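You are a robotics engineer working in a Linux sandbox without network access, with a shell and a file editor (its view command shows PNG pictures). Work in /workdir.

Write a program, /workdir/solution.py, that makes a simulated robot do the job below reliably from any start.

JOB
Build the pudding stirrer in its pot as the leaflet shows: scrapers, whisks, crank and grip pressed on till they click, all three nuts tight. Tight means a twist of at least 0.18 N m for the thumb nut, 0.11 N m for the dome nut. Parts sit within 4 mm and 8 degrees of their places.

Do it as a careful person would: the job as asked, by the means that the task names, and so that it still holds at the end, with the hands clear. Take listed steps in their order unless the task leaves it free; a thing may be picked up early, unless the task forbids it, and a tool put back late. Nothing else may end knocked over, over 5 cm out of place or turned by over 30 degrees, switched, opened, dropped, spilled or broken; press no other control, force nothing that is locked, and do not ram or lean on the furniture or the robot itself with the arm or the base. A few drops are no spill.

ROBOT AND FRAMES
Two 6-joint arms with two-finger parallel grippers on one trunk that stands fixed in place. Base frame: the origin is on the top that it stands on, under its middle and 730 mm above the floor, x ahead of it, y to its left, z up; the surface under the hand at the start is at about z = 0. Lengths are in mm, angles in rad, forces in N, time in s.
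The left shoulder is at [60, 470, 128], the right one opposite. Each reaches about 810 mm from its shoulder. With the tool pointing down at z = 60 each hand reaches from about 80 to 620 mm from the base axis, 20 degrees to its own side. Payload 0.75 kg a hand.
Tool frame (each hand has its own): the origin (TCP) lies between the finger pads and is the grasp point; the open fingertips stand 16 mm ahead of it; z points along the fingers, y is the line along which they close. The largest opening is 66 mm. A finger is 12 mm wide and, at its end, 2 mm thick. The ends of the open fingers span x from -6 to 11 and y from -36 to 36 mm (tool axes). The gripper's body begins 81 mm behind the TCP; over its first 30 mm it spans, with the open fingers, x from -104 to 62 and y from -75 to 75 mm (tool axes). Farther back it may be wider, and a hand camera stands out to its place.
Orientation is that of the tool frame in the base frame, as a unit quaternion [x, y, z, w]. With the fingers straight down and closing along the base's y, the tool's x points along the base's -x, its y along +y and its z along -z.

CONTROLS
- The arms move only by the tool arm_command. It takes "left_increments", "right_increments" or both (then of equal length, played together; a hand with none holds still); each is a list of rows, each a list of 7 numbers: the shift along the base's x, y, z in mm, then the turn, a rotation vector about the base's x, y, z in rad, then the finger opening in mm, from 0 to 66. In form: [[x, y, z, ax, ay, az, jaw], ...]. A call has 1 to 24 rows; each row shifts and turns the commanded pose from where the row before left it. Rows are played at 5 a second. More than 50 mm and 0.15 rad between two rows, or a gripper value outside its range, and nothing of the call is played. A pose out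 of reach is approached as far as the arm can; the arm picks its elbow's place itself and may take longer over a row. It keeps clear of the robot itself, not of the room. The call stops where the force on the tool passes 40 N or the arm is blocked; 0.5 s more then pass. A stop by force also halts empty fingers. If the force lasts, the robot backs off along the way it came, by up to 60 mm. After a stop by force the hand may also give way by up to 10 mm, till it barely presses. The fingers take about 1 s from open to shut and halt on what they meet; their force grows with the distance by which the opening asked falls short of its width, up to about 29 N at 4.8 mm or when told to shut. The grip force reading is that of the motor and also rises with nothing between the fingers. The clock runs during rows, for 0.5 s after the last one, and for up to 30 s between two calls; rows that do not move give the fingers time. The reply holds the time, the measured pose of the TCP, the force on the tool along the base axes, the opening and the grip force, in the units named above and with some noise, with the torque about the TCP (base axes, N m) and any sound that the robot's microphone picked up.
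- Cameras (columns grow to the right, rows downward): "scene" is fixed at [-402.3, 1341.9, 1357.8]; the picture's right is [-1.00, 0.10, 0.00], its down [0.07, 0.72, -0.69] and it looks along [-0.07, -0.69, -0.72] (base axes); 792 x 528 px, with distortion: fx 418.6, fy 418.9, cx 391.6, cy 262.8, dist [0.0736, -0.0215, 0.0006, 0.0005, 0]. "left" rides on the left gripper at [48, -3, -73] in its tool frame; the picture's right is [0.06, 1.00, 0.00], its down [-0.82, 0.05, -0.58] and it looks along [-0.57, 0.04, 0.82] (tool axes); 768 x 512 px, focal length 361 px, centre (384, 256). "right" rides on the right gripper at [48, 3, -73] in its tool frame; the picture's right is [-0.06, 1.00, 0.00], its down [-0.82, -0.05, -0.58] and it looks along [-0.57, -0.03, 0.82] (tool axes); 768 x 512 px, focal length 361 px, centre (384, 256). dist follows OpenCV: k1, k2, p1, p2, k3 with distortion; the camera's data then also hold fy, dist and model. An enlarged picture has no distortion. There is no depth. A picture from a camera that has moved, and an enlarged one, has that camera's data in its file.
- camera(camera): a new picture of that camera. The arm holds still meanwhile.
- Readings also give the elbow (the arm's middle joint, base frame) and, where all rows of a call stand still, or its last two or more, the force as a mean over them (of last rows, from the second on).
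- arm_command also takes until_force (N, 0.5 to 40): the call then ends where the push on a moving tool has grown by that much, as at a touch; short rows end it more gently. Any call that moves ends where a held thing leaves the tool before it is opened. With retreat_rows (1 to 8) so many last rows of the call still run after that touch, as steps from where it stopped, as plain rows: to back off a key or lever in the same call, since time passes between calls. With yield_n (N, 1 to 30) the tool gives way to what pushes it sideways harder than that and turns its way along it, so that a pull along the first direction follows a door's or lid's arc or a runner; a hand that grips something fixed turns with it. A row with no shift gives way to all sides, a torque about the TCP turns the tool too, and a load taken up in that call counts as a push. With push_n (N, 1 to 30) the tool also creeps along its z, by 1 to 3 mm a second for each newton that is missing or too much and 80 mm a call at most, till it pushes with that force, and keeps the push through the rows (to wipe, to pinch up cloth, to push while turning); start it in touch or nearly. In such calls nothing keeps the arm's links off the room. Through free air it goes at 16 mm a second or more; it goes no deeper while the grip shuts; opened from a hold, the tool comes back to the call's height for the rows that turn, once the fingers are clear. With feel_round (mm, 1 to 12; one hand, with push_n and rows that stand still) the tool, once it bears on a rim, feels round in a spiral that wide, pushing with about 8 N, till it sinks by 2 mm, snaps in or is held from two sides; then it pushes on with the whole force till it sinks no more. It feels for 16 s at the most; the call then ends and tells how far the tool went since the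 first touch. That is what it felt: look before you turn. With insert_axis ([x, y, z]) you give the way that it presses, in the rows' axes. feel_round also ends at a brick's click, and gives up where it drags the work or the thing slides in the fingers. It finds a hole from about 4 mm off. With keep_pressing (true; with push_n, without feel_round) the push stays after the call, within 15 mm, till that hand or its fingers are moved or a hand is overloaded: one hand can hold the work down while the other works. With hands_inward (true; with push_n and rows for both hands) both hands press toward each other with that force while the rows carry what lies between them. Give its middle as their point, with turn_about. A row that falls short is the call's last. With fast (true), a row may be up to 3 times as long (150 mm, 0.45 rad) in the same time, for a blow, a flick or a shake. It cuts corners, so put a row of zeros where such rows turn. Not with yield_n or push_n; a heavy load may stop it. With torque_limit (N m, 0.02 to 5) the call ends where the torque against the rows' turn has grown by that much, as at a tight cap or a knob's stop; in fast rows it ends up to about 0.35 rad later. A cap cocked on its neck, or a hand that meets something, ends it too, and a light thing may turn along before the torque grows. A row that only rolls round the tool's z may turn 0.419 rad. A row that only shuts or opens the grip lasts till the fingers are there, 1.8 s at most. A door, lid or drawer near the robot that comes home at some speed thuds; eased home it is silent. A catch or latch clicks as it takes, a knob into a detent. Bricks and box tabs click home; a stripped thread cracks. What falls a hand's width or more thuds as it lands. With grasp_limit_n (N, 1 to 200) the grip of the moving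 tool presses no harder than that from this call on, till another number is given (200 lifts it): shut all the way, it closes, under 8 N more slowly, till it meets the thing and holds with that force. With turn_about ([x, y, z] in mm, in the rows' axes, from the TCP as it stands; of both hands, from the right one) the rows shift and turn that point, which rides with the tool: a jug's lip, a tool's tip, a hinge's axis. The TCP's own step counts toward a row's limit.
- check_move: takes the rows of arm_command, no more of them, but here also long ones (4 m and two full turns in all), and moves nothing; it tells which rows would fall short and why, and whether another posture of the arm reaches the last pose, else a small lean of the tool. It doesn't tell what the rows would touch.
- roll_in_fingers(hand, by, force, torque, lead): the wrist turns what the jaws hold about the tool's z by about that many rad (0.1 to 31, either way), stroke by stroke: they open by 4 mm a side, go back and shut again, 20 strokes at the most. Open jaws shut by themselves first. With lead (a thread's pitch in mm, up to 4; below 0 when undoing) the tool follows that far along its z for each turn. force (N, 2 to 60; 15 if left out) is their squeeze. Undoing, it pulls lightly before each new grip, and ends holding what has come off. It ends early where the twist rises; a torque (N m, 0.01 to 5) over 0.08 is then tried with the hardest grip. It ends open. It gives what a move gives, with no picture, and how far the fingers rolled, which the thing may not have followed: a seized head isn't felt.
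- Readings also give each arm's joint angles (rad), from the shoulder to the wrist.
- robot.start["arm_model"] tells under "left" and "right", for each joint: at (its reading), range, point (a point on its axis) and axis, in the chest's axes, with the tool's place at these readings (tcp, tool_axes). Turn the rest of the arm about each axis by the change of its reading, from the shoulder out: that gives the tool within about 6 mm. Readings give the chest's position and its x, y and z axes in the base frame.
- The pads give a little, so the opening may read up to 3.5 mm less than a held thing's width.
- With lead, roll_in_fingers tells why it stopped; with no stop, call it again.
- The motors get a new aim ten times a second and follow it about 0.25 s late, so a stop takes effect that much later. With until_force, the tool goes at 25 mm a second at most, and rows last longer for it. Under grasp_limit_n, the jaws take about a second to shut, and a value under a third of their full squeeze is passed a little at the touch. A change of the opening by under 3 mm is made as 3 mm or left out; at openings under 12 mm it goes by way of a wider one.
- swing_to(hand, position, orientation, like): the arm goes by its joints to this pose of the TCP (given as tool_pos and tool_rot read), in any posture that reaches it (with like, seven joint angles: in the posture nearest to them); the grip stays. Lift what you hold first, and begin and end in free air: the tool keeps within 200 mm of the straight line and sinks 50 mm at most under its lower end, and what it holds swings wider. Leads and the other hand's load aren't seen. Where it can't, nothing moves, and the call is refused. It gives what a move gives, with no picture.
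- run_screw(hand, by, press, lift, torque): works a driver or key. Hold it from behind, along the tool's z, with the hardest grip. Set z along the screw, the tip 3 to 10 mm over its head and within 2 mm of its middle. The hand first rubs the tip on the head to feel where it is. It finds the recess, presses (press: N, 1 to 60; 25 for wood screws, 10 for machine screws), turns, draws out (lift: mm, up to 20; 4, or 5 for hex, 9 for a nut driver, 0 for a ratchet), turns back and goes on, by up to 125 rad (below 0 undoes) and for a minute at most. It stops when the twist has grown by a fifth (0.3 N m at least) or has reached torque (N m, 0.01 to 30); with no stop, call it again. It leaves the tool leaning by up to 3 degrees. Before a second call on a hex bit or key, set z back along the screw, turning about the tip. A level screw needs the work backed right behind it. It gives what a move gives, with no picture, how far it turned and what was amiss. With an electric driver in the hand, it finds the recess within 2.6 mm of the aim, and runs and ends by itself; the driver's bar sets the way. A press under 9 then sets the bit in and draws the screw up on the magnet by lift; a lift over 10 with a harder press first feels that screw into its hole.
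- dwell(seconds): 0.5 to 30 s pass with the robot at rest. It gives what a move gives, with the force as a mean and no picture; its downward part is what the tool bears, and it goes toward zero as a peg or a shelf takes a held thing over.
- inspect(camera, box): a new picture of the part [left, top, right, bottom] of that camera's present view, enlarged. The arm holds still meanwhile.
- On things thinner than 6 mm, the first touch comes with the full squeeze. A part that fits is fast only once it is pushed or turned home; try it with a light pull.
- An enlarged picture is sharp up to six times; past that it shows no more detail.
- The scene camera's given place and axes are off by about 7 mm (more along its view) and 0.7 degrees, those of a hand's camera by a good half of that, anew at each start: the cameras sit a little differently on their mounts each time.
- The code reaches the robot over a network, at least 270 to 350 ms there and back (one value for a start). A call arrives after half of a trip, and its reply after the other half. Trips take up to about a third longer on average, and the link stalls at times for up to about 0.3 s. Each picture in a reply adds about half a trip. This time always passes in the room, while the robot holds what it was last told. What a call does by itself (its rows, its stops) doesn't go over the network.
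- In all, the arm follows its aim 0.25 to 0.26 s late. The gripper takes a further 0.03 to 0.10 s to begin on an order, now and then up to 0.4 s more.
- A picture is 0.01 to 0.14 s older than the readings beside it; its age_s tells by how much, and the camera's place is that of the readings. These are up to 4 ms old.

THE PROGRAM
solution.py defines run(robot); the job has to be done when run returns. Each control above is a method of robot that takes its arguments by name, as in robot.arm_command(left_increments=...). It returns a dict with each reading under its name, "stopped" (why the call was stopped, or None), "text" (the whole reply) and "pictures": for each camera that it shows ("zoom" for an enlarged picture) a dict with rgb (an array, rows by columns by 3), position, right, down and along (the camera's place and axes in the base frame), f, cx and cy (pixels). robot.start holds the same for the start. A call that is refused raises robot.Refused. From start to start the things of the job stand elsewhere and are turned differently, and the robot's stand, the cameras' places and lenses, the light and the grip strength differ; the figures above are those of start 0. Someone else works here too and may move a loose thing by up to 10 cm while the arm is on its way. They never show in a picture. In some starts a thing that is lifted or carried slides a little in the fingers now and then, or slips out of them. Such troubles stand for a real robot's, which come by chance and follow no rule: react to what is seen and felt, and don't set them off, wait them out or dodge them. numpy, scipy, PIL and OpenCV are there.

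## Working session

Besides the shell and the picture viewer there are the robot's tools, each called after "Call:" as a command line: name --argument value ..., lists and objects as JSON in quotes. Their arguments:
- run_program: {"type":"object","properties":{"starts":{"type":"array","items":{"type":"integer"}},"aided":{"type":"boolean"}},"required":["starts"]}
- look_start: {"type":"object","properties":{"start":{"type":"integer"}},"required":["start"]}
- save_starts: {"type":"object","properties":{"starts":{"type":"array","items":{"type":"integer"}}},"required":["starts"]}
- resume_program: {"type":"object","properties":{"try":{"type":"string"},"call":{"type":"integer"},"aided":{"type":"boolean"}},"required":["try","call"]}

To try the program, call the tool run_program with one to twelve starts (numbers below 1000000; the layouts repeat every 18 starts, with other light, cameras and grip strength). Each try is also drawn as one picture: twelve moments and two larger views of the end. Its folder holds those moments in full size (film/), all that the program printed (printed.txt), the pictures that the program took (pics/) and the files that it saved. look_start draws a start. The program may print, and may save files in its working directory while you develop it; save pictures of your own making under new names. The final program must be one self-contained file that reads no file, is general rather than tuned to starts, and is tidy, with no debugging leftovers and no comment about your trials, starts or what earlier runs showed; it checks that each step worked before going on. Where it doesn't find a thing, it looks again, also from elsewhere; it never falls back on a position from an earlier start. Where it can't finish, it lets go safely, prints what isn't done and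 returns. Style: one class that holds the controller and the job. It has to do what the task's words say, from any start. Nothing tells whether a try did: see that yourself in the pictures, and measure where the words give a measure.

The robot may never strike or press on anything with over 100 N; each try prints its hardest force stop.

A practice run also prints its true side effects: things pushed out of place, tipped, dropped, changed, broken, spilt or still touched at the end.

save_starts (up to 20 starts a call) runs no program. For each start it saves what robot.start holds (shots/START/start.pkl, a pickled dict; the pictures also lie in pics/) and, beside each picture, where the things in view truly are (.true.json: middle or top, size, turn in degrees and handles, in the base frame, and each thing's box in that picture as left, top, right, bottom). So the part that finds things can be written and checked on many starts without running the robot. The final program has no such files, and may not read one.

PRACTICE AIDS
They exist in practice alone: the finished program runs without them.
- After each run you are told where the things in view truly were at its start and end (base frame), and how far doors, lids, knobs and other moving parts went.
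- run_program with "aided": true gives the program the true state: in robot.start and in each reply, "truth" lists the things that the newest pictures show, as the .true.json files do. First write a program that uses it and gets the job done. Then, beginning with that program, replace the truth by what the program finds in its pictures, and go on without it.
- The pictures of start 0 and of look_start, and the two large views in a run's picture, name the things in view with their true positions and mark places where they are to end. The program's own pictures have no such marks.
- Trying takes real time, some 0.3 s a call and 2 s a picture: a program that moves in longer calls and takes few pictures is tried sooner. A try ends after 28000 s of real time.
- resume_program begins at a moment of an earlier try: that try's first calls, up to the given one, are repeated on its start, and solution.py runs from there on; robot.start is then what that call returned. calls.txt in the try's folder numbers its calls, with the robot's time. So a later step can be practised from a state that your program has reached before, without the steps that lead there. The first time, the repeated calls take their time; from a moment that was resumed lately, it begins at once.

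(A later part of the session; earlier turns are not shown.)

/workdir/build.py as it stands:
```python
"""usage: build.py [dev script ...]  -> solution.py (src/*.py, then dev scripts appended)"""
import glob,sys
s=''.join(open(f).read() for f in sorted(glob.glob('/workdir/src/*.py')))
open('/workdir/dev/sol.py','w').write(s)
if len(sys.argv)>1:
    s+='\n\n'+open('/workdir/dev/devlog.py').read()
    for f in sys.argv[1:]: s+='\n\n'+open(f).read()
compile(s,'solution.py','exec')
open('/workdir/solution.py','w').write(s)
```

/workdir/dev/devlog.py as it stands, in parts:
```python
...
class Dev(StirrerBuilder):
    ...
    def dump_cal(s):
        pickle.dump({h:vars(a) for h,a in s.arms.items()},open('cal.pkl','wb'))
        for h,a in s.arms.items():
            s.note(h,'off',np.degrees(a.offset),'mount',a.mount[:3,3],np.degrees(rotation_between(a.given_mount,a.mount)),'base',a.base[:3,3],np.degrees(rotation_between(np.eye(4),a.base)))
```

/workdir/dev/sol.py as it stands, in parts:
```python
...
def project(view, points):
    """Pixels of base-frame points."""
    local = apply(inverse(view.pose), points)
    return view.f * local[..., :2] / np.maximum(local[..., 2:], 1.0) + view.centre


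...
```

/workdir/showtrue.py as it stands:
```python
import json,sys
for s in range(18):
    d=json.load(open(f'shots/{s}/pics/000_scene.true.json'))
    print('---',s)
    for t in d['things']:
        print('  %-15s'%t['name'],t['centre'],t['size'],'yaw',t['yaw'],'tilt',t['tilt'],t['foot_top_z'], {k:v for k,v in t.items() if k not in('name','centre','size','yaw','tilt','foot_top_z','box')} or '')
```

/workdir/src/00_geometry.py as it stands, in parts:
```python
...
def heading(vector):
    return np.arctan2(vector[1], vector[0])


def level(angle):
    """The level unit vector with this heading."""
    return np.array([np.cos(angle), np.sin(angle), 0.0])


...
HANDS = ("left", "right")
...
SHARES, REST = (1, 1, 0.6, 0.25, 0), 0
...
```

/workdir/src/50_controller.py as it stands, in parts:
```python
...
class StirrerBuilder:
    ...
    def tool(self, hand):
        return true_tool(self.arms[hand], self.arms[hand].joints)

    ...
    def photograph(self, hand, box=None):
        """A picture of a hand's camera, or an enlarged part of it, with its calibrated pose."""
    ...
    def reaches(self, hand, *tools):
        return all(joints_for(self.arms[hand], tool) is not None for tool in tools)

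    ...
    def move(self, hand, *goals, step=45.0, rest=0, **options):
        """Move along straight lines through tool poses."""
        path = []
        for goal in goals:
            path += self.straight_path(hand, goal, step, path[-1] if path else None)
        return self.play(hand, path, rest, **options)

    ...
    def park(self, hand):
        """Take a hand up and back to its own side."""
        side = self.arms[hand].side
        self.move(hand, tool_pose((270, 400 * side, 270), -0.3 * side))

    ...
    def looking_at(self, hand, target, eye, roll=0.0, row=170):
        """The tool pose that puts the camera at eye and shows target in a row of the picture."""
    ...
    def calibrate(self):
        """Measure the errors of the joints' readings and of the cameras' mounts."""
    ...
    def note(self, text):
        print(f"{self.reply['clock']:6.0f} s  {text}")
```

```bash
cd /workdir && cat src/00_geometry.py src/10_calibration.py
```

```text
"""Builds the pudding stirrer in its pot with two soft arms and their hand cameras.

The arms are first calibrated against the printed leaflet. Parts are then found and
measured by fitting their outlines to pictures, stood upright where they lie otherwise,
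and fitted in the leaflet's order. Every step is checked before the next one begins.
Lengths are in mm, angles in rad; a pose is a 4 x 4 matrix in the base frame.
"""
from itertools import combinations, product
from types import SimpleNamespace

import cv2
import numpy as np
from scipy import ndimage
from scipy.optimize import least_squares
from scipy.spatial.transform import Rotation

# ---------------------------------------------------------------- poses

X, Y, Z = np.eye(3)


def pose(position=(0, 0, 0), rotation=None):
    matrix = np.eye(4)
    matrix[:3, 3] = position
    if rotation is not None:
        matrix[:3, :3] = rotation
    return matrix


def shift(x=0.0, y=0.0, z=0.0):
    return pose((x, y, z))


def turn(vector):
    """The pose that turns about the origin by a rotation vector."""
    return pose(rotation=cv2.Rodrigues(np.asarray(vector, float))[0])


def nudge(step):
    """The pose for three shifts followed by three turns."""
    return pose(step[:3], cv2.Rodrigues(np.asarray(step[3:], float))[0])


def inverse(matrix):
    rotation = matrix[:3, :3].T
    return pose(-rotation @ matrix[:3, 3], rotation)


def apply(matrix, points):
    return np.asarray(points, float) @ matrix[:3, :3].T + matrix[:3, 3]


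def rotation_between(first, second):
    """The rotation vector, in base axes, that leads from one pose to the other."""
    return Rotation.from_matrix(second[:3, :3] @ first[:3, :3].T).as_rotvec()


def norm(vectors):
    return np.linalg.norm(vectors, axis=-1)


def unit(vectors):
    vectors = np.asarray(vectors, float)
    return vectors / np.maximum(norm(vectors), 1e-9)[..., None]


def wrap(angle, period=2 * np.pi):
    return (angle + period / 2) % period - period / 2


def heading(vector):
    return np.arctan2(vector[1], vector[0])


def level(angle):
    """The level unit vector with this heading."""
    return np.array([np.cos(angle), np.sin(angle), 0.0])


def tool_pose(position, yaw, lean=0.0):
    """A tool that points down, its camera looking toward yaw; lean lifts the fingers that way."""
    return pose(position) @ turn(yaw * Z) @ turn((np.pi - lean) * Y)


# ---------------------------------------------------------------- arms

HANDS = ("left", "right")
OTHER = {"left": "right", "right": "left"}
ELBOW_SET, UPPER_ARM, FOREARM, HAND_LENGTH = 59.55, 300.0, 300.0, 199.8
JOINT_LOW = np.array([-2.9, -1.7, 0.38, -2.8, 0.25, -2.93])
JOINT_HIGH = np.array([2.9, 1.14, 2.75, 2.8, 2.1, 2.93])
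FRICTION_BAND = np.array([2.5, 12.0, 6.0, 2.5, 3.0, 2.5]) / 1000
PITCH_JOINTS = np.array([0, 1, 1, 0, 1, 0])
STROKE = np.array([10, 14, 18, 14, -24, 14]) / 1000
SHARES, REST = (1, 1, 0.6, 0.25, 0), 0
OPEN = 66.0


def chain(side, joints):
    """The tool's pose from the shoulder, and each joint's point and axis."""
    links = ((0, 0, 0), (0, 0, 0), (ELBOW_SET, 0, UPPER_ARM), (0, 0, FOREARM), (0, 0, 0), (0, 0, 0))
    axes = (-side * Z, Y, Y, -side * Z, Y, -side * Z)
    frame, lines = np.eye(4), []
    for link, axis, angle in zip(links, axes, joints):
        frame = frame @ nudge((*link, *axis * angle))
        lines.append((frame[:3, 3], frame[:3, :3] @ axis))
    return frame @ shift(z=HAND_LENGTH), np.array(lines)


def jacobian(side, joints, point=None):
    """How a point that rides on the tool shifts, and how the tool turns, with each joint."""
    tool, lines = chain(side, joints)
    point = tool[:3, 3] if point is None else apply(tool, point)
    return np.vstack([np.cross(lines[:, 1], point - lines[:, 0]).T, lines[:, 1].T])


def solve_chain(side, tool):
    """The elbow-up joint angles for a tool pose from the shoulder; None beyond reach."""
    wrist = tool[:3, 3] - HAND_LENGTH * tool[:3, 2]
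    reach, upper, bend = norm(wrist), np.hypot(ELBOW_SET, UPPER_ARM), np.arctan2(ELBOW_SET, UPPER_ARM)
    cosine = (reach ** 2 - upper ** 2 - FOREARM ** 2) / (2 * upper * FOREARM)
    if abs(cosine) > 1:
        return None
    elbow = np.arccos(cosine)
    shoulder = (np.arctan2(norm(wrist[:2]), wrist[2]) - bend
                - np.arctan2(FOREARM * np.sin(elbow), upper + FOREARM * cosine))
    waist = heading(wrist)
    rest = (turn(waist * Z) @ turn((shoulder + elbow + bend) * Y))[:3, :3].T @ tool[:3, :3]
    return np.array([-side * waist, shoulder, elbow + bend, -side * heading(rest[:, 2]),
                     np.arccos(np.clip(rest[2, 2], -1, 1)), -side * np.arctan2(rest[2, 1], -rest[2, 0])])


def true_tool(arm, joints):
    """Where the tool really is when the motors read these angles."""
    return arm.base @ chain(arm.side, joints + arm.offset)[0]


def read_tool(arm, joints):
    """Where the robot takes the tool to be when the motors read these angles."""
    return arm.shoulder @ chain(arm.side, joints)[0]


def joints_for(arm, tool):
    """The motor angles that really put the tool at a pose; None outside the joints' ranges."""
    joints = solve_chain(arm.side, inverse(arm.base) @ tool)
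    if joints is None:
        return None
    both = np.array([joints, joints - arm.offset])
    return both[1] if (both > JOINT_LOW).all() and (both < JOINT_HIGH).all() else None


# ---------------------------------------------------------------- pictures

def lens(view):
    return np.array([[view.f, 0, view.centre[0]], [0, view.f, view.centre[1]], [0, 0, 1]])


def project(view, points):
    """Pixels of base-frame points."""
    local = apply(inverse(view.pose), points)
    return view.f * local[..., :2] / np.maximum(local[..., 2:], 1.0) + view.centre


def rays(view, pixels):
    """Base-frame directions through pixels."""
    flat = (np.asarray(pixels, float) - view.centre) / view.f
    return unit(np.concatenate([flat, np.ones_like(flat[..., :1])], -1) @ view.pose[:3, :3].T)


def onto_level(view, pixels, height):
    """Where the rays through pixels meet a level plane."""
    along, origin = rays(view, pixels), view.pose[:3, 3]
    return origin + along * ((height - origin[2]) / np.minimum(along[..., 2], -1e-3))[..., None]


def plane_to_pixels(view, plane):
    """The homography from a plane's x and y to a picture."""
    return lens(view) @ (inverse(view.pose) @ plane)[:3, [0, 1, 3]]


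# ---------------------------------------------------------------- calibration on the leaflet

def print_features(view, plane=None):
    """Features of a picture, taken from a square-on view of the plane where one is given."""
    grey = cv2.cvtColor(view.rgb, cv2.COLOR_RGB2GRAY)
    to_pixels = np.eye(3)
    if plane is not None:
        to_pixels = plane_to_pixels(view, plane) @ np.array([[0.7, 0, -280], [0, 0.7, -210], [0, 0, 1]])
        grey = cv2.warpPerspective(grey, to_pixels, (800, 600), flags=cv2.INTER_CUBIC | cv2.WARP_INVERSE_MAP)
    grey = cv2.convertScaleAbs(grey, alpha=200 / max(np.percentile(grey, 95), 20))
    keys, descriptors = cv2.SIFT_create(1000, contrastThreshold=0.02,
                                        enable_precise_upscale=True).detectAndCompute(grey, None)
    spots = np.array([key.pt for key in keys]).reshape(-1, 2)
    pixels = np.c_[spots, np.ones(len(spots))] @ to_pixels.T
    return SimpleNamespace(spots=spots, pixels=pixels[:, :2] / pixels[:, 2:], descriptors=descriptors)


def match_print(first, second, most=60):
    """Pixel pairs that show the same spots of one flat print in two pictures."""
    none = np.zeros((0, 2)), np.zeros((0, 2))
    if min(len(first.spots), len(second.spots)) < 30:
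        return none
    matches = cv2.BFMatcher().knnMatch(first.descriptors, second.descriptors, k=2)
    a, b = np.array([(best.queryIdx, best.trainIdx) for best, second_best in matches
                     if best.distance < 0.7 * second_best.distance], int).reshape(-1, 2).T
    moved = norm(first.pixels[a] - second.pixels[b]) > 3
    a, b = a[moved], b[moved]
    agree = cv2.findHomography(first.spots[a], second.spots[b], cv2.RANSAC, 1.2)[1] if len(a) >= 25 else None
    if agree is None or agree.sum() < 25:
        return none
    kept = np.random.default_rng(0).permutation(np.flatnonzero(agree))[:most]
    return first.pixels[a[kept]], second.pixels[b[kept]]


def locate_print(first, second):
    """The plane of the print that two pictures share, its z pointing away from them; or None."""
    a, b = match_print(print_features(first), print_features(second), 400)
    if len(a) < 40:
        return None
    cameras = [lens(view) @ inverse(view.pose)[:3] for view in (first, second)]
    points = cv2.triangulatePoints(*cameras, a.T, b.T)
    points = (points[:3] / points[3]).T
    middle = np.percentile(points, [5, 95], axis=0).mean(0)
    normal = np.linalg.svd(points - points.mean(0), full_matrices=False)[2][2]
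    normal *= np.sign(normal @ (middle - first.pose[:3, 3]))
    across = unit(np.cross(normal, Z))
    return pose(middle, np.c_[across, np.cross(normal, across), normal])


ARM_PRIOR = np.r_[np.radians([2, 1, 1, 4, 2, 2.5]), [3] * 3, np.radians([0.4] * 3), [2] * 3, np.radians([0.15] * 3)]


def adjusted(arm, errors):
    """An arm with errors of its joints, its camera's mount and its base put in."""
    return SimpleNamespace(side=arm.side, offset=errors[:6], mount=arm.given_mount @ nudge(errors[6:12]),
                           base=arm.shoulder @ nudge(errors[12:]))


def fit_arms(arms, views, pairs, plane):
    """The arms' errors that make all pictures agree on the print, and what misfit is left."""
    index = np.concatenate([np.tile([i, j], (len(a), 1)) for (i, j), (a, _) in pairs.items()])
    first, second = (np.concatenate([pair[k] for pair in pairs.values()]) for k in (0, 1))
    first = np.c_[first, np.ones(len(first))]
    scale = np.r_[ARM_PRIOR, ARM_PRIOR, 100, 0.3, 0.3]

    def misfit(guess):
        errors = guess * scale
        models = {hand: adjusted(arms[hand], part) for hand, part in zip(HANDS, errors[:-3].reshape(2, -1))}
        sheet = plane @ nudge((0, 0, *errors[-3:], 0))
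        maps = np.array([lens(view) @ (inverse(true_tool(models[view.hand], view.joints) @ models[view.hand].mount)
                                       @ sheet)[:3, [0, 1, 3]] for view in views])
        on_sheet = np.einsum("nij,nj->ni", np.linalg.inv(maps)[index[:, 0]], first)
        seen = np.einsum("nij,nj->ni", maps[index[:, 1]], on_sheet)
        return seen[:, :2] / seen[:, 2:] - second

    guess, weight = np.zeros(len(scale)), np.full(len(first), 0.1)
    for tolerance in (8.0, 2.0, 0.8, 0.6):
        guess = least_squares(lambda g: np.r_[(misfit(g) * weight[:, None]).ravel(), g], guess,
                              method="lm", x_scale=1.0, xtol=1e-3, ftol=1e-3).x
        left = norm(misfit(guess))
        weight = 0.7 / np.sqrt(1 + (left / tolerance) ** 2)
    return dict(zip(HANDS, (guess * scale)[:-3].reshape(2, -1))), np.median(left)
```

```bash
cd /workdir && cat src/50_controller.py dev/devlog.py dev/r1.py dev/tools.py
```

```text
# ---------------------------------------------------------------- the controller and the job

class Trouble(Exception):
    """A step did not work out."""


class StirrerBuilder:
    """Drives the robot and builds the stirrer."""

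    def __init__(self, robot):
        self.robot = robot
        self.arms = {}
        for hand, side in zip(HANDS, (1, -1)):
            shoulder = pose(np.add(robot.start["arm_model"][hand]["point"][1], robot.start["chest position"]))
            self.arms[hand] = SimpleNamespace(side=side, shoulder=shoulder, base=shoulder, offset=np.zeros(6),
                                              lead=np.zeros(6), jaw=OPEN, held=None)
        self.take_readings(robot.start)
        for hand, arm in self.arms.items():
            arm.given_mount = inverse(read_tool(arm, arm.joints)) @ self.camera_pose(robot.start["pictures"][hand])
            arm.mount = arm.given_mount

    # ------------------------------------------------------------ readings and pictures

    def take_readings(self, reply):
        """Keep a reply; the coarse joint angles are sharpened with the finer tool position."""
        self.reply = reply
        for hand, arm in self.arms.items():
            joints = np.delete(reply[hand + "_joint angles"], 2)
            tool = read_tool(arm, joints)
            told = pose(reply[hand + "_tool_pos"], Rotation.from_quat(reply[hand + "_tool_rot"]).as_matrix())
            weight = np.r_[[1 / 0.1] * 3, [1 / 0.001] * 3]
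            gap = np.r_[told[:3, 3] - tool[:3, 3], rotation_between(tool, told)]
            system = np.vstack([jacobian(arm.side, joints) * weight[:, None], np.eye(6) / 0.0006])
            arm.joints = joints + np.linalg.lstsq(system, np.r_[gap * weight, np.zeros(6)], rcond=None)[0]
            arm.width = reply[hand + "_width"]
            arm.force = np.array(reply[hand + "_wrist_force"], float)

    def tool(self, hand):
        return true_tool(self.arms[hand], self.arms[hand].joints)

    @staticmethod
    def camera_pose(picture):
        left, _, right = np.linalg.svd(np.c_[picture["right"], picture["down"], picture["along"]])
        return pose(picture["position"], left @ right)

    def photograph(self, hand, box=None):
        """A picture of a hand's camera, or an enlarged part of it, with its calibrated pose."""
        if box is None:
            picture = self.robot.camera(camera=hand)["pictures"][hand]
        else:
            picture = self.robot.inspect(camera=hand, box=[int(edge) for edge in box])["pictures"]["zoom"]
        arm = self.arms[hand]
        joints = solve_chain(arm.side, inverse(arm.shoulder) @ self.camera_pose(picture) @ inverse(arm.given_mount))
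        joints = arm.joints if joints is None else arm.joints + wrap(joints - arm.joints)
        tool = true_tool(arm, joints)
        return SimpleNamespace(hand=hand, rgb=picture["rgb"], f=picture["f"], joints=joints, tool=tool,
                               centre=np.array([picture["cx"], picture["cy"]]) - 0.5, pose=tool @ arm.mount,
                               width=arm.width)

    # ------------------------------------------------------------ motion

    def reaches(self, hand, *tools):
        return all(joints_for(self.arms[hand], tool) is not None for tool in tools)

    def straight_path(self, hand, goal, step, start=None):
        """Joint angles along a straight line to a tool pose, one set for each row."""
        arm = self.arms[hand]
        start = arm.joints if start is None else start
        end = joints_for(arm, goal)
        if end is None:
            raise Trouble(f"the {hand} hand cannot reach {np.round(goal[:3, 3])}")
        origin = true_tool(arm, start)[:3, 3]
        count = int(np.ceil(max(norm(goal[:3, 3] - origin) / step, np.abs(end - start).max() / 0.12, 0.01)))
        path = []
        for share in np.arange(1, count + 1) / count:
            swung = start + share * (end - start)
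            between = pose(origin + share * (goal[:3, 3] - origin), true_tool(arm, swung)[:3, :3])
            joints = solve_chain(arm.side, inverse(arm.base) @ between)
            path.append(swung if joints is None else swung + wrap(joints - arm.offset - swung))
        return path

    def play(self, hand, path, rest=0, relax=False, **options):
        """Run a joint path. Each joint's command leads by its friction band, so that it follows at once."""
        arm = self.arms[hand]
        lead, run = arm.lead, np.zeros(6)
        last, command, rows = arm.joints, read_tool(arm, arm.joints + lead), []
        aims = []
        for joints in path:
            run = np.where(run * (joints - last) >= 0, run, 0) + joints - last
            lead = np.where(np.abs(run) > 0.0012, np.sign(run) * FRICTION_BAND, lead)
            aims.append(joints + lead)
            last = joints
        if relax:
            lead = lead * PITCH_JOINTS
            aims.append(last + lead)
        for aim in (read_tool(arm, joints) for joints in aims):
            row = np.r_[aim[:3, 3] - command[:3, 3], rotation_between(command, aim)]
            pieces = int(max(norm(row[:3]) / 49.5, norm(row[3:]) / 0.148)) + 1
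            rows += [[*(row / pieces).tolist(), float(arm.jaw)]] * pieces
            command = aim
        rows += [[0.0] * 6 + [float(arm.jaw)]] * rest
        for first in range(0, len(rows), 24):
            self.take_readings(self.robot.arm_command(**{hand + "_increments": rows[first:first + 24]}, **options))
            if self.reply["stopped"]:
                break
        slack = np.clip(lead + last - arm.joints, -FRICTION_BAND, FRICTION_BAND)
        arm.lead = np.where(np.abs(run) > 0.006, lead, slack)
        return self.reply

    def move(self, hand, *goals, step=45.0, rest=0, **options):
        """Move along straight lines through tool poses."""
        path = []
        for goal in goals:
            path += self.straight_path(hand, goal, step, path[-1] if path else None)
        return self.play(hand, path, rest, **options)

    def settle(self, hand, goal, point=(0, 0, 0), across=0.35, height=1.0, tries=6):
        """Bring a point on the tool to its place; tells how far sideways it is left off.

        Every try comes down along the same short stroke, so friction does the same each time.
        """
        arm = self.arms[hand]
        end = joints_for(arm, goal)
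        if end is None:
            raise Trouble(f"the {hand} hand cannot reach {np.round(goal[:3, 3])}")
        for attempt in range(tries):
            self.play(hand, [end - share * STROKE for share in SHARES], REST, relax=True)
            tool = self.tool(hand)
            gap, twist = apply(goal, point) - apply(tool, point), rotation_between(tool, goal)
            self.gaps.append(gap)
            if norm(gap[:2]) < across and abs(gap[2]) < height and norm(twist) < 0.01:
                break
        return norm(gap[:2])

    def set_jaw(self, hand, opening, **options):
        self.arms[hand].jaw = opening
        return self.play(hand, [], 1, **options)

    def park(self, hand):
        """Take a hand up and back to its own side."""
        side = self.arms[hand].side
        self.move(hand, tool_pose((270, 400 * side, 270), -0.3 * side))

    # ------------------------------------------------------------ calibration

    def looking_at(self, hand, target, eye, roll=0.0, row=170):
        """The tool pose that puts the camera at eye and shows target in a row of the picture."""
        mount = self.arms[hand].mount
        sight = unit(mount[:3, :3] @ (0, (row - 256) / 361, 1))
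        along = unit(np.subtract(target, eye))
        yaw = heading(along)
        lean = np.arccos(-along[2]) - np.arctan2(-sight[0], sight[2])
        rotation = (turn(roll * along) @ tool_pose((0, 0, 0), yaw, lean))[:3, :3]
        return pose(eye - rotation @ mount[:3, 3], rotation)

    def find_leaflet(self):
        """The leaflet's plane, from two pictures taken side by side."""
        for hand, aim in (("left", 0.0), ("right", 0.0), ("left", 250.0), ("right", -250.0)):
            side, views = self.arms[hand].side, []
            for y in (170 * side, 90 * side):
                self.move(hand, self.looking_at(hand, (620, aim, 130), np.array([270, y, 310]), row=130), rest=1)
                views.append(self.photograph(hand))
            plane = locate_print(*views)
            if plane is not None and 0.2 < -plane[2, 2] < 0.9:
                return hand, plane
            self.park(hand)
        raise Trouble("the leaflet is not to be seen")

    def calibration_poses(self, hand, plane, seed):
        """Reachable poses high over the table that see the leaflet with very different joint angles."""
        arm, random, found = self.arms[hand], np.random.default_rng(seed), []
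        while len(found) < 150:
            eye = random.uniform((150, -60, 230), (430, 380, 420)) * (1, arm.side, 1)
            tool = self.looking_at(hand, plane[:3, 3], eye, random.uniform(-1.5, 1.5), random.uniform(90, 400))
            joints = joints_for(arm, tool)
            if (joints is not None and tool[2, 3] > 210 and tool[0, 3] < 450 and -tool[2, 2] > 0.35
                    and unit(plane[:3, 3] - eye) @ plane[:3, 2] > 0.65 and 0.5 < joints[4] < 2.0):
                found.append((joints, tool))
        chosen = [0]
        spread = np.array([joints for joints, _ in found])
        spread /= spread.std(0)
        while len(chosen) < 12:
            chosen.append(np.argmax(norm(spread[:, None] - spread[chosen]).min(1)))
        return [tool for _, tool in sorted((found[k] for k in chosen), key=lambda item: item[0][5])]

    def calibrate(self):
        """Measure the errors of the joints' readings and of the cameras' mounts."""
        self.park("right")
        for attempt in range(3):
            first, plane = self.find_leaflet()
            views = []
            for hand in (first, OTHER[first]):
                for tool in self.calibration_poses(hand, plane, attempt):
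                    self.move(hand, tool, rest=2)
                    views.append(self.photograph(hand))
                self.park(hand)
            features = [print_features(view, plane) for view in views]
            pairs = {(i, j): match_print(features[i], features[j])
                     for i, j in combinations(range(len(views)), 2) if j - i in (1, 2, 4, 7, 11, 16)}
            pairs = {key: pair for key, pair in pairs.items() if len(pair[0])}
            if len(pairs) >= 40:
                errors, misfit = fit_arms(self.arms, views, pairs, plane)
                self.note(f"calibrated on {len(pairs)} pairs of pictures to {misfit:.2f} px")
                if misfit < 1.0:
                    for hand, arm in self.arms.items():
                        vars(arm).update(vars(adjusted(arm, errors[hand])))
                    return
        raise Trouble("the arms could not be calibrated on the leaflet")

    def note(self, text):
        print(f"{self.reply['clock']:6.0f} s  {text}")

import pickle, time, sys, traceback
np.set_printoptions(precision=2,suppress=True,linewidth=180)
class Log:
    def __init__(s,robot):
        s._r=robot; s.start=robot.start; s.Refused=robot.Refused; s._f=open('log.pkl','wb'); s.tag=''; s.n=0; s.npic=0; s.T={}; s._put('start',{},robot.start)
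    def _put(s,n,kw,r):
        q={k:v for k,v in r.items() if k!='pictures'}
        q['pictures']={c:{a:b for a,b in p.items() if a!='rgb'} for c,p in r.get('pictures',{}).items()}
        if r.get('truth'): s.truth=r['truth']
        if n!='start': s.npic+=len(q['pictures'])
        pickle.dump((n,kw,q,s.tag),s._f); s._f.flush()
    def __getattr__(s,n):
        def call(**kw):
            r=getattr(s._r,n)(**kw); s.n+=1; s._put(n,kw,r); return r
        return call
class Dev(StirrerBuilder):
    def __init__(s,robot):
        s._v=open('views.pkl','wb'); s._out=open('out.txt','w')
        super().__init__(Log(robot))
    def photograph(s,hand,box=None):
        v=super().photograph(hand,box); v.index=s.robot.npic-1; v.call=s.robot.n; v.tag=s.robot.tag
        pickle.dump({**{k:x for k,x in vars(v).items() if k!='rgb'},'truth':getattr(s.robot,'truth',None)},s._v); s._v.flush()
        return v
    def note(s,*text):
        print(f"[{s.robot.n} p{s.robot.npic} {s.reply['clock']:.0f}s]",*text,file=s._out,flush=True)
    def true(s,name):
        return [t for t in s.robot.truth if t['name']==name]
    def dump_cal(s):
        pickle.dump({h:vars(a) for h,a in s.arms.items()},open('cal.pkl','wb'))
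        for h,a in s.arms.items():
            s.note(h,'off',np.degrees(a.offset),'mount',a.mount[:3,3],np.degrees(rotation_between(a.given_mount,a.mount)),'base',a.base[:3,3],np.degrees(rotation_between(np.eye(4),a.base)))
def run(robot):
    global SHARES,REST,STROKE
    b=Dev(robot); S0=STROKE
    b.park('right')
    for h in HANDS:
      sd=b.arms[h].side
      for SHARES,REST,k in (((1,1,0.6,0.25,0),0,1),((1,1,0),1,1),((1,1,.7,.45,.25,.1,0),2,1),((1,1,.5,0),1,2)):
        STROKE=S0*k; rng=np.random.default_rng(0); E=[]; D=[]
        for i in range(4):
            g=tool_pose((rng.uniform(150,330),sd*rng.uniform(10,200),rng.uniform(150,170)),rng.uniform(-1.5,1.5))
            b.move(h,g); b.gaps=[]
            b.settle(h,g,across=0,tries=5); E.append(b.gaps)
            g=shift(z=-8)@b.tool(h)
            b.move(h,g,step=2); D.append(b.tool(h)[:3,3]-g[:3,3])
        E=np.array(E); b.note(h,SHARES,REST,k,'lat',np.sqrt((E[...,:2]**2).sum(-1).mean(0)),'z',np.sqrt((E[...,2]**2).mean(0)),'down lat',norm(np.array(D)[:,:2]),'z',np.array(D)[:,2])
      b.park(h)
import pickle, glob, numpy as np, cv2, json
from PIL import Image
from scipy.spatial.transform import Rotation as Rot
np.set_printoptions(precision=2,suppress=True,linewidth=180)
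def load(run):
    L=[]
    with open(f'{run}/log.pkl','rb') as f:
        while True:
            try: L.append(pickle.load(f))
            except EOFError: break
    files=sorted([x for x in glob.glob(f'{run}/pics/*.png') if not x.split('/')[-1].startswith('000_')],key=lambda x:int(x.split('/')[-1].split('_')[0]))
    pics=[]
    k=0
    for i,(n,kw,r,tag) in enumerate(L):
        if n=='start': 
            continue
        for c,p in r['pictures'].items():
            p['file']=files[k]; k+=1; p['call']=i; p['tag']=tag; p['r']=r; p['hand']=kw.get('camera'); p['kind']=c
            pics.append(p)
    return L,pics
def rgb(p): return np.array(Image.open(p['file']).convert('RGB'))
def camT(p):
    R=np.stack([p['right'],p['down'],p['along']],1); U,_,V=np.linalg.svd(R)
    return U@V,np.array(p['position'],float)
def montage(ims,cols,out,size=None):
    ims=[Image.fromarray(m) if isinstance(m,np.ndarray) else m for m in ims]
    if size: ims=[m.resize(size,Image.LANCZOS) for m in ims]
    w,h=ims[0].size
    W=Image.new('RGB',(w*cols,h*((len(ims)+cols-1)//cols)))
    for i,m in enumerate(ims): W.paste(m,((i%cols)*w,(i//cols)*h))
    W.save(out)
```

View /workdir/runs/007_start4/leaf.png

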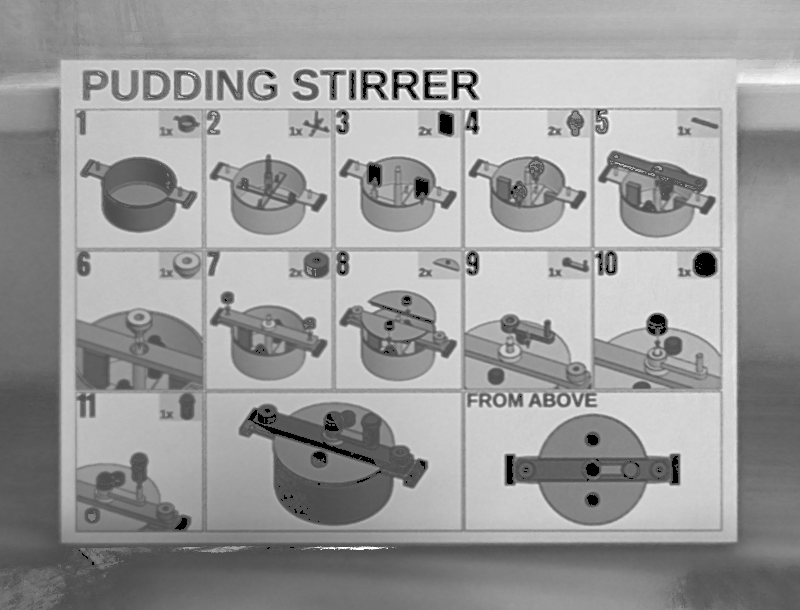

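```bash
cd /workdir && ls runs runs/006_start0 start0/pics shots/0/pics && cat shots/0/pics/*left.true.json | head -c 2500; python3 showtrue.py | head -60
```

```text
runs:
002_start1
003_start0
004_start0
005_start0
006_start0
007_start4
007_start9
008_start9
009_start4
009_start9
010_start9

runs/006_start0:
calls.txt
film
film.png
pics
printed.txt
solution.py
z00_zoom.png
z01_zoom.png
z02_zoom.png
z03_zoom.png
z04_zoom.png
z10_zoom.png
z11_zoom.png
z12_zoom.png
z13_zoom.png
z14_zoom.png
z20_zoom.png
z21_zoom.png
z22_zoom.png
z23_zoom.png
z24_zoom.png

shots/0/pics:
000_left.json
000_left.png
000_left.true.json
000_right.json
000_right.png
000_right.true.json
000_scene.json
000_scene.png
000_scene.true.json

start0/pics:
000_left.json
000_left.png
000_right.json
000_right.png
000_scene.json
000_scene.png
{"time_s": 0.0, "things": [{"name": "stirring pot", "centre": [405.0, 119.0, 52.0], "size": [272.0, 170.0, 103.0], "yaw": -88.0, "tilt": 0, "foot_top_z": [0.0, 103.0], "box": [108, 100, 397, 276]}, {"name": "stirrer paddle", "centre": [435.0, 390.0, 71.0], "size": [154.0, 154.0, 122.0], "yaw": -45.0, "tilt": 0, "foot_top_z": [10.0, 132.0], "box": [444, 166, 558, 255]}, {"name": "half lid", "centre": [424.0, -177.0, 22.0], "size": [168.0, 68.0, 24.0], "yaw": 0.0, "tilt": 0, "foot_top_z": [10.0, 35.0], "box": [0, 149, 39, 248]}, {"name": "half lid", "centre": [494.0, -340.0, 21.0], "size": [168.0, 68.0, 24.0], "yaw": 131.0, "tilt": 12, "foot_top_z": [-9.0, 51.0]}, {"name": "wooden bridge", "centre": [370.0, -92.0, 24.0], "size": [240.0, 32.0, 12.0], "yaw": 0.0, "tilt": 0, "foot_top_z": [18.0, 30.0], "box": [0, 0, 109, 236]}, {"name": "shaft bush", "centre": [314.0, -388.0, 11.0], "size": [32.0, 30.0, 21.0], "yaw": -147.0, "tilt": 180, "foot_top_z": [0.0, 21.0]}, {"name":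 "pot scraper", "centre": [240.0, 444.0, 17.0], "size": [30.0, 13.0, 55.0], "yaw": -31.0, "tilt": 90, "foot_top_z": [10.0, 23.0], "box": [576, 0, 643, 69]}, {"name": "whisk cage", "centre": [330.0, 410.0, 41.0], "size": [34.0, 34.0, 62.0], "yaw": -90.0, "tilt": 0, "foot_top_z": [10.0, 72.0], "box": [532, 120, 573, 157]}, {"name": "thumb nut", "centre": [330.0, 330.0, 17.0], "size": [27.0, 27.0, 14.0], "yaw": -90.0, "tilt": 0, "foot_top_z": [10.0, 24.0], "box": [455, 111, 484, 141]}, {"name": "pot scraper", "centre": [227.0, 253.0, 7.0], "size": [30.0, 13.0, 55.0], "yaw": -103.0, "tilt": 90, "foot_top_z": [0.0, 13.0], "box": [380, 0, 427, 40]}, {"name": "whisk cage", "centre": [295.0, 540.0, 27.0], "size": [34.0, 34.0, 62.0], "yaw": -5.0, "tilt": 90, "foot_top_z": [10.0, 44.0], "box": [648, 88, 714, 124]}, {"name": "thumb nut", "centre": [248.0, 306.0, 17.0], "size": [27.0, 27.0, 14.0], "yaw": -25.0, "tilt": 0, "foot_top_z": [10.0, 24.0], "box": [446, 15, 479, 51]}, {"name": "stirrer crank", "centre": [299.0, -190.0, 27.0], "size": [80.0, 23.0, 34.0], "yaw": -90.0, "tilt": 0, "foot_top_z": [10.0, 44.0]}, {"name": "dome nut", "centre": [181.0, -313.0, 10.0], "size": [26.0, 26.0, 20.0], "yaw": 26.0, "tilt": 0, "foot_top_z": [0.0, 20.0]}, {"name": "wooden grip", "centre": [379.0, -319.0, 22.0], "size": [27.0, 27.0, 44.0], "yaw": 104.0, "tilt": 86, "foot_top_z": [2.0, 43.0]}, {"name": "bridge board", "centre": [369.0, -192.0, 9.0], "size": [280.0, 310.0, 18.0], "yaw": -90.0, "tilt": 0, "foot_top_z--- 0
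  stirring pot    [405.0, 119.0, 52.0] [272.0, 170.0, 103.0] yaw -88.0 tilt 0 [0.0, 103.0] 
  stirrer paddle  [435.0, 390.0, 71.0] [154.0, 154.0, 122.0] yaw -45.0 tilt 0 [10.0, 132.0] 
  half lid        [424.0, -177.0, 22.0] [168.0, 68.0, 24.0] yaw 0.0 tilt 0 [10.0, 35.0] 
  half lid        [494.0, -340.0, 21.0] [168.0, 68.0, 24.0] yaw 131.0 tilt 12 [-9.0, 51.0] 
  wooden bridge   [370.0, -92.0, 24.0] [240.0, 32.0, 12.0] yaw 0.0 tilt 0 [18.0, 30.0] 
  shaft bush      [314.0, -388.0, 11.0] [32.0, 30.0, 21.0] yaw -147.0 tilt 180 [0.0, 21.0] 
  pot scraper     [240.0, 444.0, 17.0] [30.0, 13.0, 55.0] yaw -31.0 tilt 90 [10.0, 23.0] 
  whisk cage      [330.0, 410.0, 41.0] [34.0, 34.0, 62.0] yaw -90.0 tilt 0 [10.0, 72.0] 
  thumb nut       [330.0, 330.0, 17.0] [27.0, 27.0, 14.0] yaw -90.0 tilt 0 [10.0, 24.0] 
  pot scraper     [227.0, 253.0, 7.0] [30.0, 13.0, 55.0] yaw -103.0 tilt 90 [0.0, 13.0] 
  whisk cage      [295.0, 540.0, 27.0] [34.0, 34.0, 62.0] yaw -5.0 tilt 90 [10.0, 44.0] 
  thumb nut       [248.0, 306.0, 17.0] [27.0, 27.0, 14.0] yaw -25.0 tilt 0 [10.0, 24.0] 
  stirrer crank   [299.0, -190.0, 27.0] [80.0, 23.0, 34.0] yaw -90.0 tilt 0 [10.0, 44.0] 
  dome nut        [181.0, -313.0, 10.0] [26.0, 26.0, 20.0] yaw 26.0 tilt 0 [0.0, 20.0] 
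  wooden grip     [379.0, -319.0, 22.0] [27.0, 27.0, 44.0] yaw 104.0 tilt 86 [2.0, 43.0] 
  bridge board    [369.0, -192.0, 9.0] [280.0, 310.0, 18.0] yaw -90.0 tilt 0 [0.0, 18.0] 
--- 1
  stirring pot    [365.0, 115.0, 52.0] [272.0, 170.0, 103.0] yaw -90.0 tilt 0 [0.0, 103.0] 
  stirrer paddle  [435.0, 390.0, 71.0] [154.0, 154.0, 122.0] yaw -45.0 tilt 0 [10.0, 132.0] 
  half lid        [414.0, -162.0, 22.0] [168.0, 68.0, 24.0] yaw 1.0 tilt 0 [10.0, 35.0] 
  half lid        [449.0, -313.0, 22.0] [168.0, 68.0, 24.0] yaw -82.0 tilt 0 [10.0, 35.0] 
  wooden bridge   [357.0, -78.0, 24.0] [240.0, 32.0, 12.0] yaw 1.0 tilt 0 [18.0, 30.0] 
  shaft bush      [279.0, -368.0, 11.0] [32.0, 30.0, 21.0] yaw -145.0 tilt 0 [0.0, 21.0] 
  pot scraper     [252.0, 476.0, 17.0] [30.0, 13.0, 55.0] yaw -36.0 tilt 90 [10.0, 23.0] 
  whisk cage      [330.0, 410.0, 41.0] [34.0, 34.0, 62.0] yaw -90.0 tilt 0 [10.0, 72.0] 
  thumb nut       [291.0, 342.0, 17.0] [27.0, 27.0, 14.0] yaw 35.0 tilt 0 [10.0, 24.0] 
  pot scraper     [283.0, 299.0, 17.0] [30.0, 13.0, 55.0] yaw 156.0 tilt 90 [10.0, 23.0] 
  whisk cage      [324.0, 563.0, 17.0] [34.0, 34.0, 62.0] yaw 31.0 tilt 93 [-6.0, 40.0] 
  thumb nut       [160.0, 261.0, 7.0] [27.0, 27.0, 14.0] yaw -101.0 tilt 0 [0.0, 14.0] 
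  stirrer crank   [289.0, -178.0, 27.0] [80.0, 23.0, 34.0] yaw -89.0 tilt 0 [10.0, 44.0] 
  dome nut        [169.0, -296.0, 10.0] [26.0, 26.0, 20.0] yaw 179.0 tilt 0 [0.0, 20.0] 
  wooden grip     [631.0, -236.0, 12.0] [27.0, 27.0, 44.0] yaw -21.0 tilt 86 [-8.0, 33.0] 
  bridge board    [359.0, -178.0, 9.0] [280.0, 310.0, 18.0] yaw -89.0 tilt 0 [0.0, 18.0] 
--- 2
  stirring pot    [365.0, -85.0, 52.0] [272.0, 170.0, 103.0] yaw -90.0 tilt 0 [0.0, 103.0] 
  stirrer paddle  [435.0, 190.0, 71.0] [154.0, 154.0, 122.0] yaw -45.0 tilt 0 [10.0, 132.0] 
  half lid        [420.0, -374.0, 22.0] [168.0, 68.0, 24.0] yaw 0.0 tilt 0 [10.0, 35.0] 
  half lid        [489.0, -479.0, 22.0] [168.0, 68.0, 24.0] yaw -174.0 tilt 0 [10.0, 35.0] 
  wooden bridge   [365.0, -290.0, 24.0] [240.0, 32.0, 12.0] yaw 0.0 tilt 0 [18.0, 30.0] 
  shaft bush      [360.0, -556.0, 11.0] [32.0, 30.0, 21.0] yaw -142.0 tilt 0 [0.0, 21.0] 
  pot scraper     [357.0, 384.0, 7.0] [30.0, 13.0, 55.0] yaw 65.0 tilt 90 [0.0, 13.0] 
  whisk cage      [330.0, 210.0, 41.0] [34.0, 34.0, 62.0] yaw -90.0 tilt 0 [10.0, 72.0] 
  thumb nut       [330.0, 130.0, 17.0] [27.0, 27.0, 14.0] yaw -90.0 tilt 0 [10.0, 24.0] 
  pot scraper     [226.0, 55.0, 12.0] [30.0, 13.0, 55.0] yaw 161.0 tilt 80 [0.0, 24.0] 
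  whisk cage      [151.0, 116.0, 17.0] [34.0, 34.0, 62.0] yaw -34.0 tilt 90 [0.0, 34.0] 
  stirrer crank   [295.0, -388.0, 27.0] [80.0, 23.0, 34.0] yaw -90.0 tilt 0 [10.0, 44.0] 
  dome nut        [440.0, -560.0, 10.0] [26.0, 26.0, 20.0] yaw 76.0 tilt 0 [0.0, 20.0] 
  wooden grip     [243.0, -498.0, 23.0] [27.0, 27.0, 44.0] yaw 119.0 tilt 86 [8.0, 38.0] 
  bridge board    [365.0, -390.0, 9.0] [280.0, 310.0, 18.0] yaw -90.0 tilt 0 [0.0, 18.0] 
  paddle board    [365.0, 210.0, 5.0] [260.0, 310.0, 10.0] yaw -90.0 tilt 0 [0.0, 10.0] 
--- 3
  stirring pot    [365.0, -35.0, 52.0] [272.0, 170.0, 103.0] yaw -90.0 tilt 0 [0.0, 103.0] 
  stirrer paddle  [435.0, 240.0, 71.0] [154.0, 154.0, 122.0] yaw -45.0 tilt 0 [10.0, 132.0] 
  half lid        [420.0, -324.0, 22.0] [168.0, 68.0, 24.0] yaw 0.0 tilt 0 [10.0, 35.0] 
  half lid        [420.0, -422.0, 22.0] [168.0, 68.0, 24.0] yaw 0.0 tilt 0 [10.0, 35.0] 
  wooden bridge   [365.0, -240.0, 24.0] [240.0, 32.0, 12.0] yaw 0.0 tilt 0 [18.0, 30.0] 
  shaft bush      [335.0, -528.0, 11.0] [32.0, 30.0, 21.0] yaw -107.0 tilt 0 [0.0, 21.0] 
  pot scraper     [493.0, 58.0, 7.0] [30.0, 13.0, 55.0] yaw 112.0 tilt 90 [0.0, 13.0] 
  whisk cage      [330.0, 260.0, 41.0] [34.0, 34.0, 62.0] yaw -90.0 tilt 0 [10.0, 72.0] Traceback (most recent call last):
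  File "/workdir/showtrue.py", line 6, in <module>
    print('  %-15s'%t['name'],t['centre'],t['size'],'yaw',t['yaw'],'tilt',t['tilt'],t['foot_top_z'], {k:v for k,v in t.items() if k not in('name','centre','size','yaw','tilt','foot_top_z','box')} or '')
    ~~~~~^^^^^^^^^^^^^^^^^^^^^^^^^^^^^^^^^^^^^^^^^^^^^^^^^^^^^^^^^^^^^^^^^^^^^^^^^^^^^^^^^^^^^^^^^^^^^^^^^^^^^^^^^^^^^^^^^^^^^^^^^^^^^^^^^^^^^^^^^^^^^^^^^^^^^^^^^^^^^^^^^^^^^^^^^^^^^^^^^^^^^^^^^^^^^^^^^
BrokenPipeError: [Errno 32] Broken pipe
```

View /workdir/start0/pics/000_left.png

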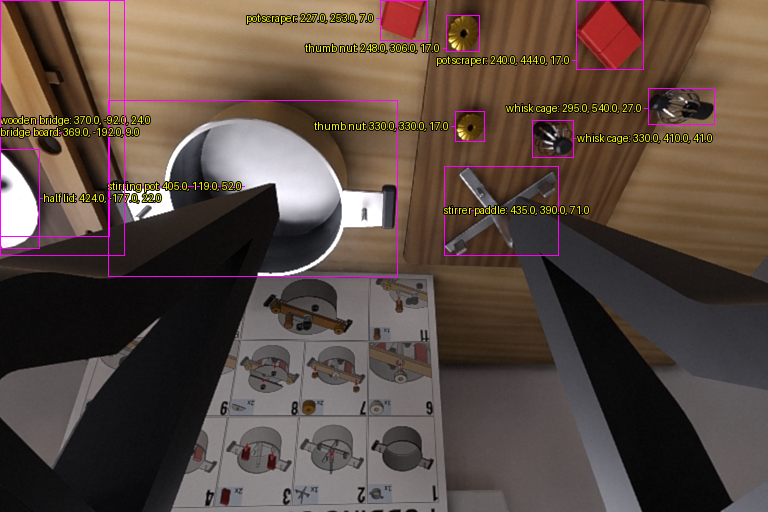

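View /workdir/start0/pics/000_scene.png

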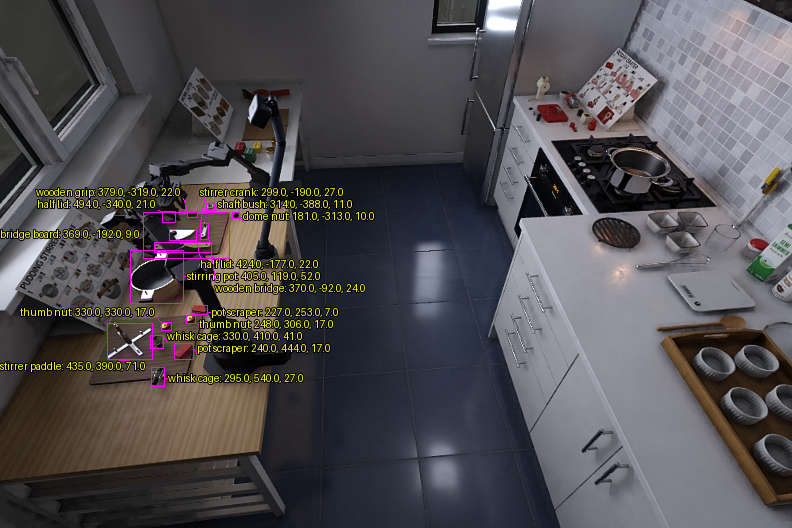

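```bash
cd /workdir && python3 - <<'E'
import re
s=open('src/50_controller.py').read()
s=s.replace("            self.gaps.append(gap)\n","")
s=s.replace("for share in SHARES], REST, relax=True)","for share in (1, 1, 0.6, 0.25, 0)], relax=True)")
open('src/50_controller.py','w').write(s)
s=open('src/00_geometry.py').read()
s=s.replace("SHARES, REST = (1, 1, 0.6, 0.25, 0), 0\n","")
open('src/00_geometry.py','w').write(s)
E
cat > dev/r1.py <<'E'
def run(robot):
    b=Dev(robot); things=list(robot.start['truth'])
    b.calibrate(); b.dump_cal()
    for h in HANDS:
        sd=b.arms[h].side
        for k,t in enumerate(things):
            c=np.array(t['centre'])
            if 'board' in t['name']: continue
            mine=(c[1]>things[0]['centre'][1])==(sd>0)
            if not mine and t['name']!='stirring pot': continue
            size=max(t['size'])*1.25+10
            base=heading(c-b.arms[h].shoulder[:3,3])
            n=0
            for el,dy in ((88,0),(55,-1.3),(50,1.3),(28,0),(30,-.8),(30,.8)):
                d=max(270,(225-c[2])/np.sin(np.radians(el)),size*1.7)
                for dd in (0,.3,-.3,.6,-.6):
                    eye=c-d*(level(base+dy+dd)*np.cos(np.radians(el))-Z*np.sin(np.radians(el)))
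                    g=b.looking_at(h,c,eye,row=90)
                    if b.reaches(h,g) and g[2,3]>150 and 60<g[0,3]<520 and eye[0]>40 and g[1,3]*sd>-170: break
                else: continue
                b.move(h,g,rest=2)
                v=SimpleNamespace(pose=b.tool(h)@b.arms[h].mount,f=361.4,centre=np.array([383.5,255.5]))
                p=project(v,c); r=max(size/2*361/d,43)
                top=max(0,p[1]-r)
                b.robot.tag=f"{k}:{t['name']}"
                b.photograph(h,(p[0]-1.5*r,top,p[0]+1.5*r,top+2*r)); n+=1
            b.note(h,k,t['name'],n)
        b.park(h)
E
python3 build.py dev/r1.py
```

```text
(no output)
```

Call:
run_program --starts '[0]' --aided true

```text
start 0: the program ran to its end; ended at 642 s after 242 calls; force stops 0; side effects: none; picture: runs/011_start0/film.png
truly, at the start (base frame, mm): stirring pot middle [405.0, 119.0, 52.0], turned -88.0 degrees; stirrer paddle middle [435.0, 390.0, 71.0], turned -45.0 degrees; half lid middle [424.0, -177.0, 22.0], turned 0.0 degrees; half lid middle [494.0, -340.0, 21.0], turned 131.0 degrees; wooden bridge middle [370.0, -92.0, 24.0], turned 0.0 degrees; shaft bush middle [314.0, -388.0, 11.0], turned -147.0 degrees; pot scraper middle [240.0, 444.0, 17.0], turned -31.0 degrees; whisk cage middle [330.0, 410.0, 41.0], turned -90.0 degrees; thumb nut middle [330.0, 330.0, 17.0], turned -90.0 degrees; pot scraper middle [227.0, 253.0, 7.0], turned -103.0 degrees; whisk cage middle [295.0, 540.0, 27.0], turned -5.0 degrees; thumb nut middle [248.0, 306.0, 17.0], turned -25.0 degrees; stirrer crank middle [299.0, -190.0, 27.0], turned -90.0 degrees; dome nut middle [181.0, -313.0, 10.0], turned 26.0 degrees; wooden grip middle [379.0, -319.0, 22.0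], turned 104.0 degrees; bridge board middle [369.0, -192.0, 9.0], turned -90.0 degrees
truly, at the end (base frame, mm): stirring pot middle [405.0, 119.0, 52.0], turned -88.0 degrees; stirrer paddle middle [435.0, 390.0, 71.0], turned -45.0 degrees; half lid middle [424.0, -177.0, 22.0], turned 0.0 degrees; half lid middle [494.0, -340.0, 21.0], turned 131.0 degrees; wooden bridge middle [370.0, -92.0, 24.0], turned 0.0 degrees; shaft bush middle [314.0, -388.0, 11.0], turned -147.0 degrees; pot scraper middle [240.0, 444.0, 17.0], turned -31.0 degrees; whisk cage middle [330.0, 410.0, 41.0], turned -90.0 degrees; thumb nut middle [330.0, 330.0, 17.0], turned -90.0 degrees; pot scraper middle [227.0, 253.0, 7.0], turned -103.0 degrees; whisk cage middle [295.0, 540.0, 27.0], turned -5.0 degrees; thumb nut middle [248.0, 306.0, 17.0], turned -25.0 degrees; stirrer crank middle [299.0, -190.0, 27.0], turned -90.0 degrees; dome nut middle [181.0, -313.0, 10.0], turned 26.0 degrees; wooden grip middle [379.0, -319.0, 22.0], turned 104.0 degrees; paddle board middle [365.0, 410.0, 5.0], turned -90.0 degrees
```

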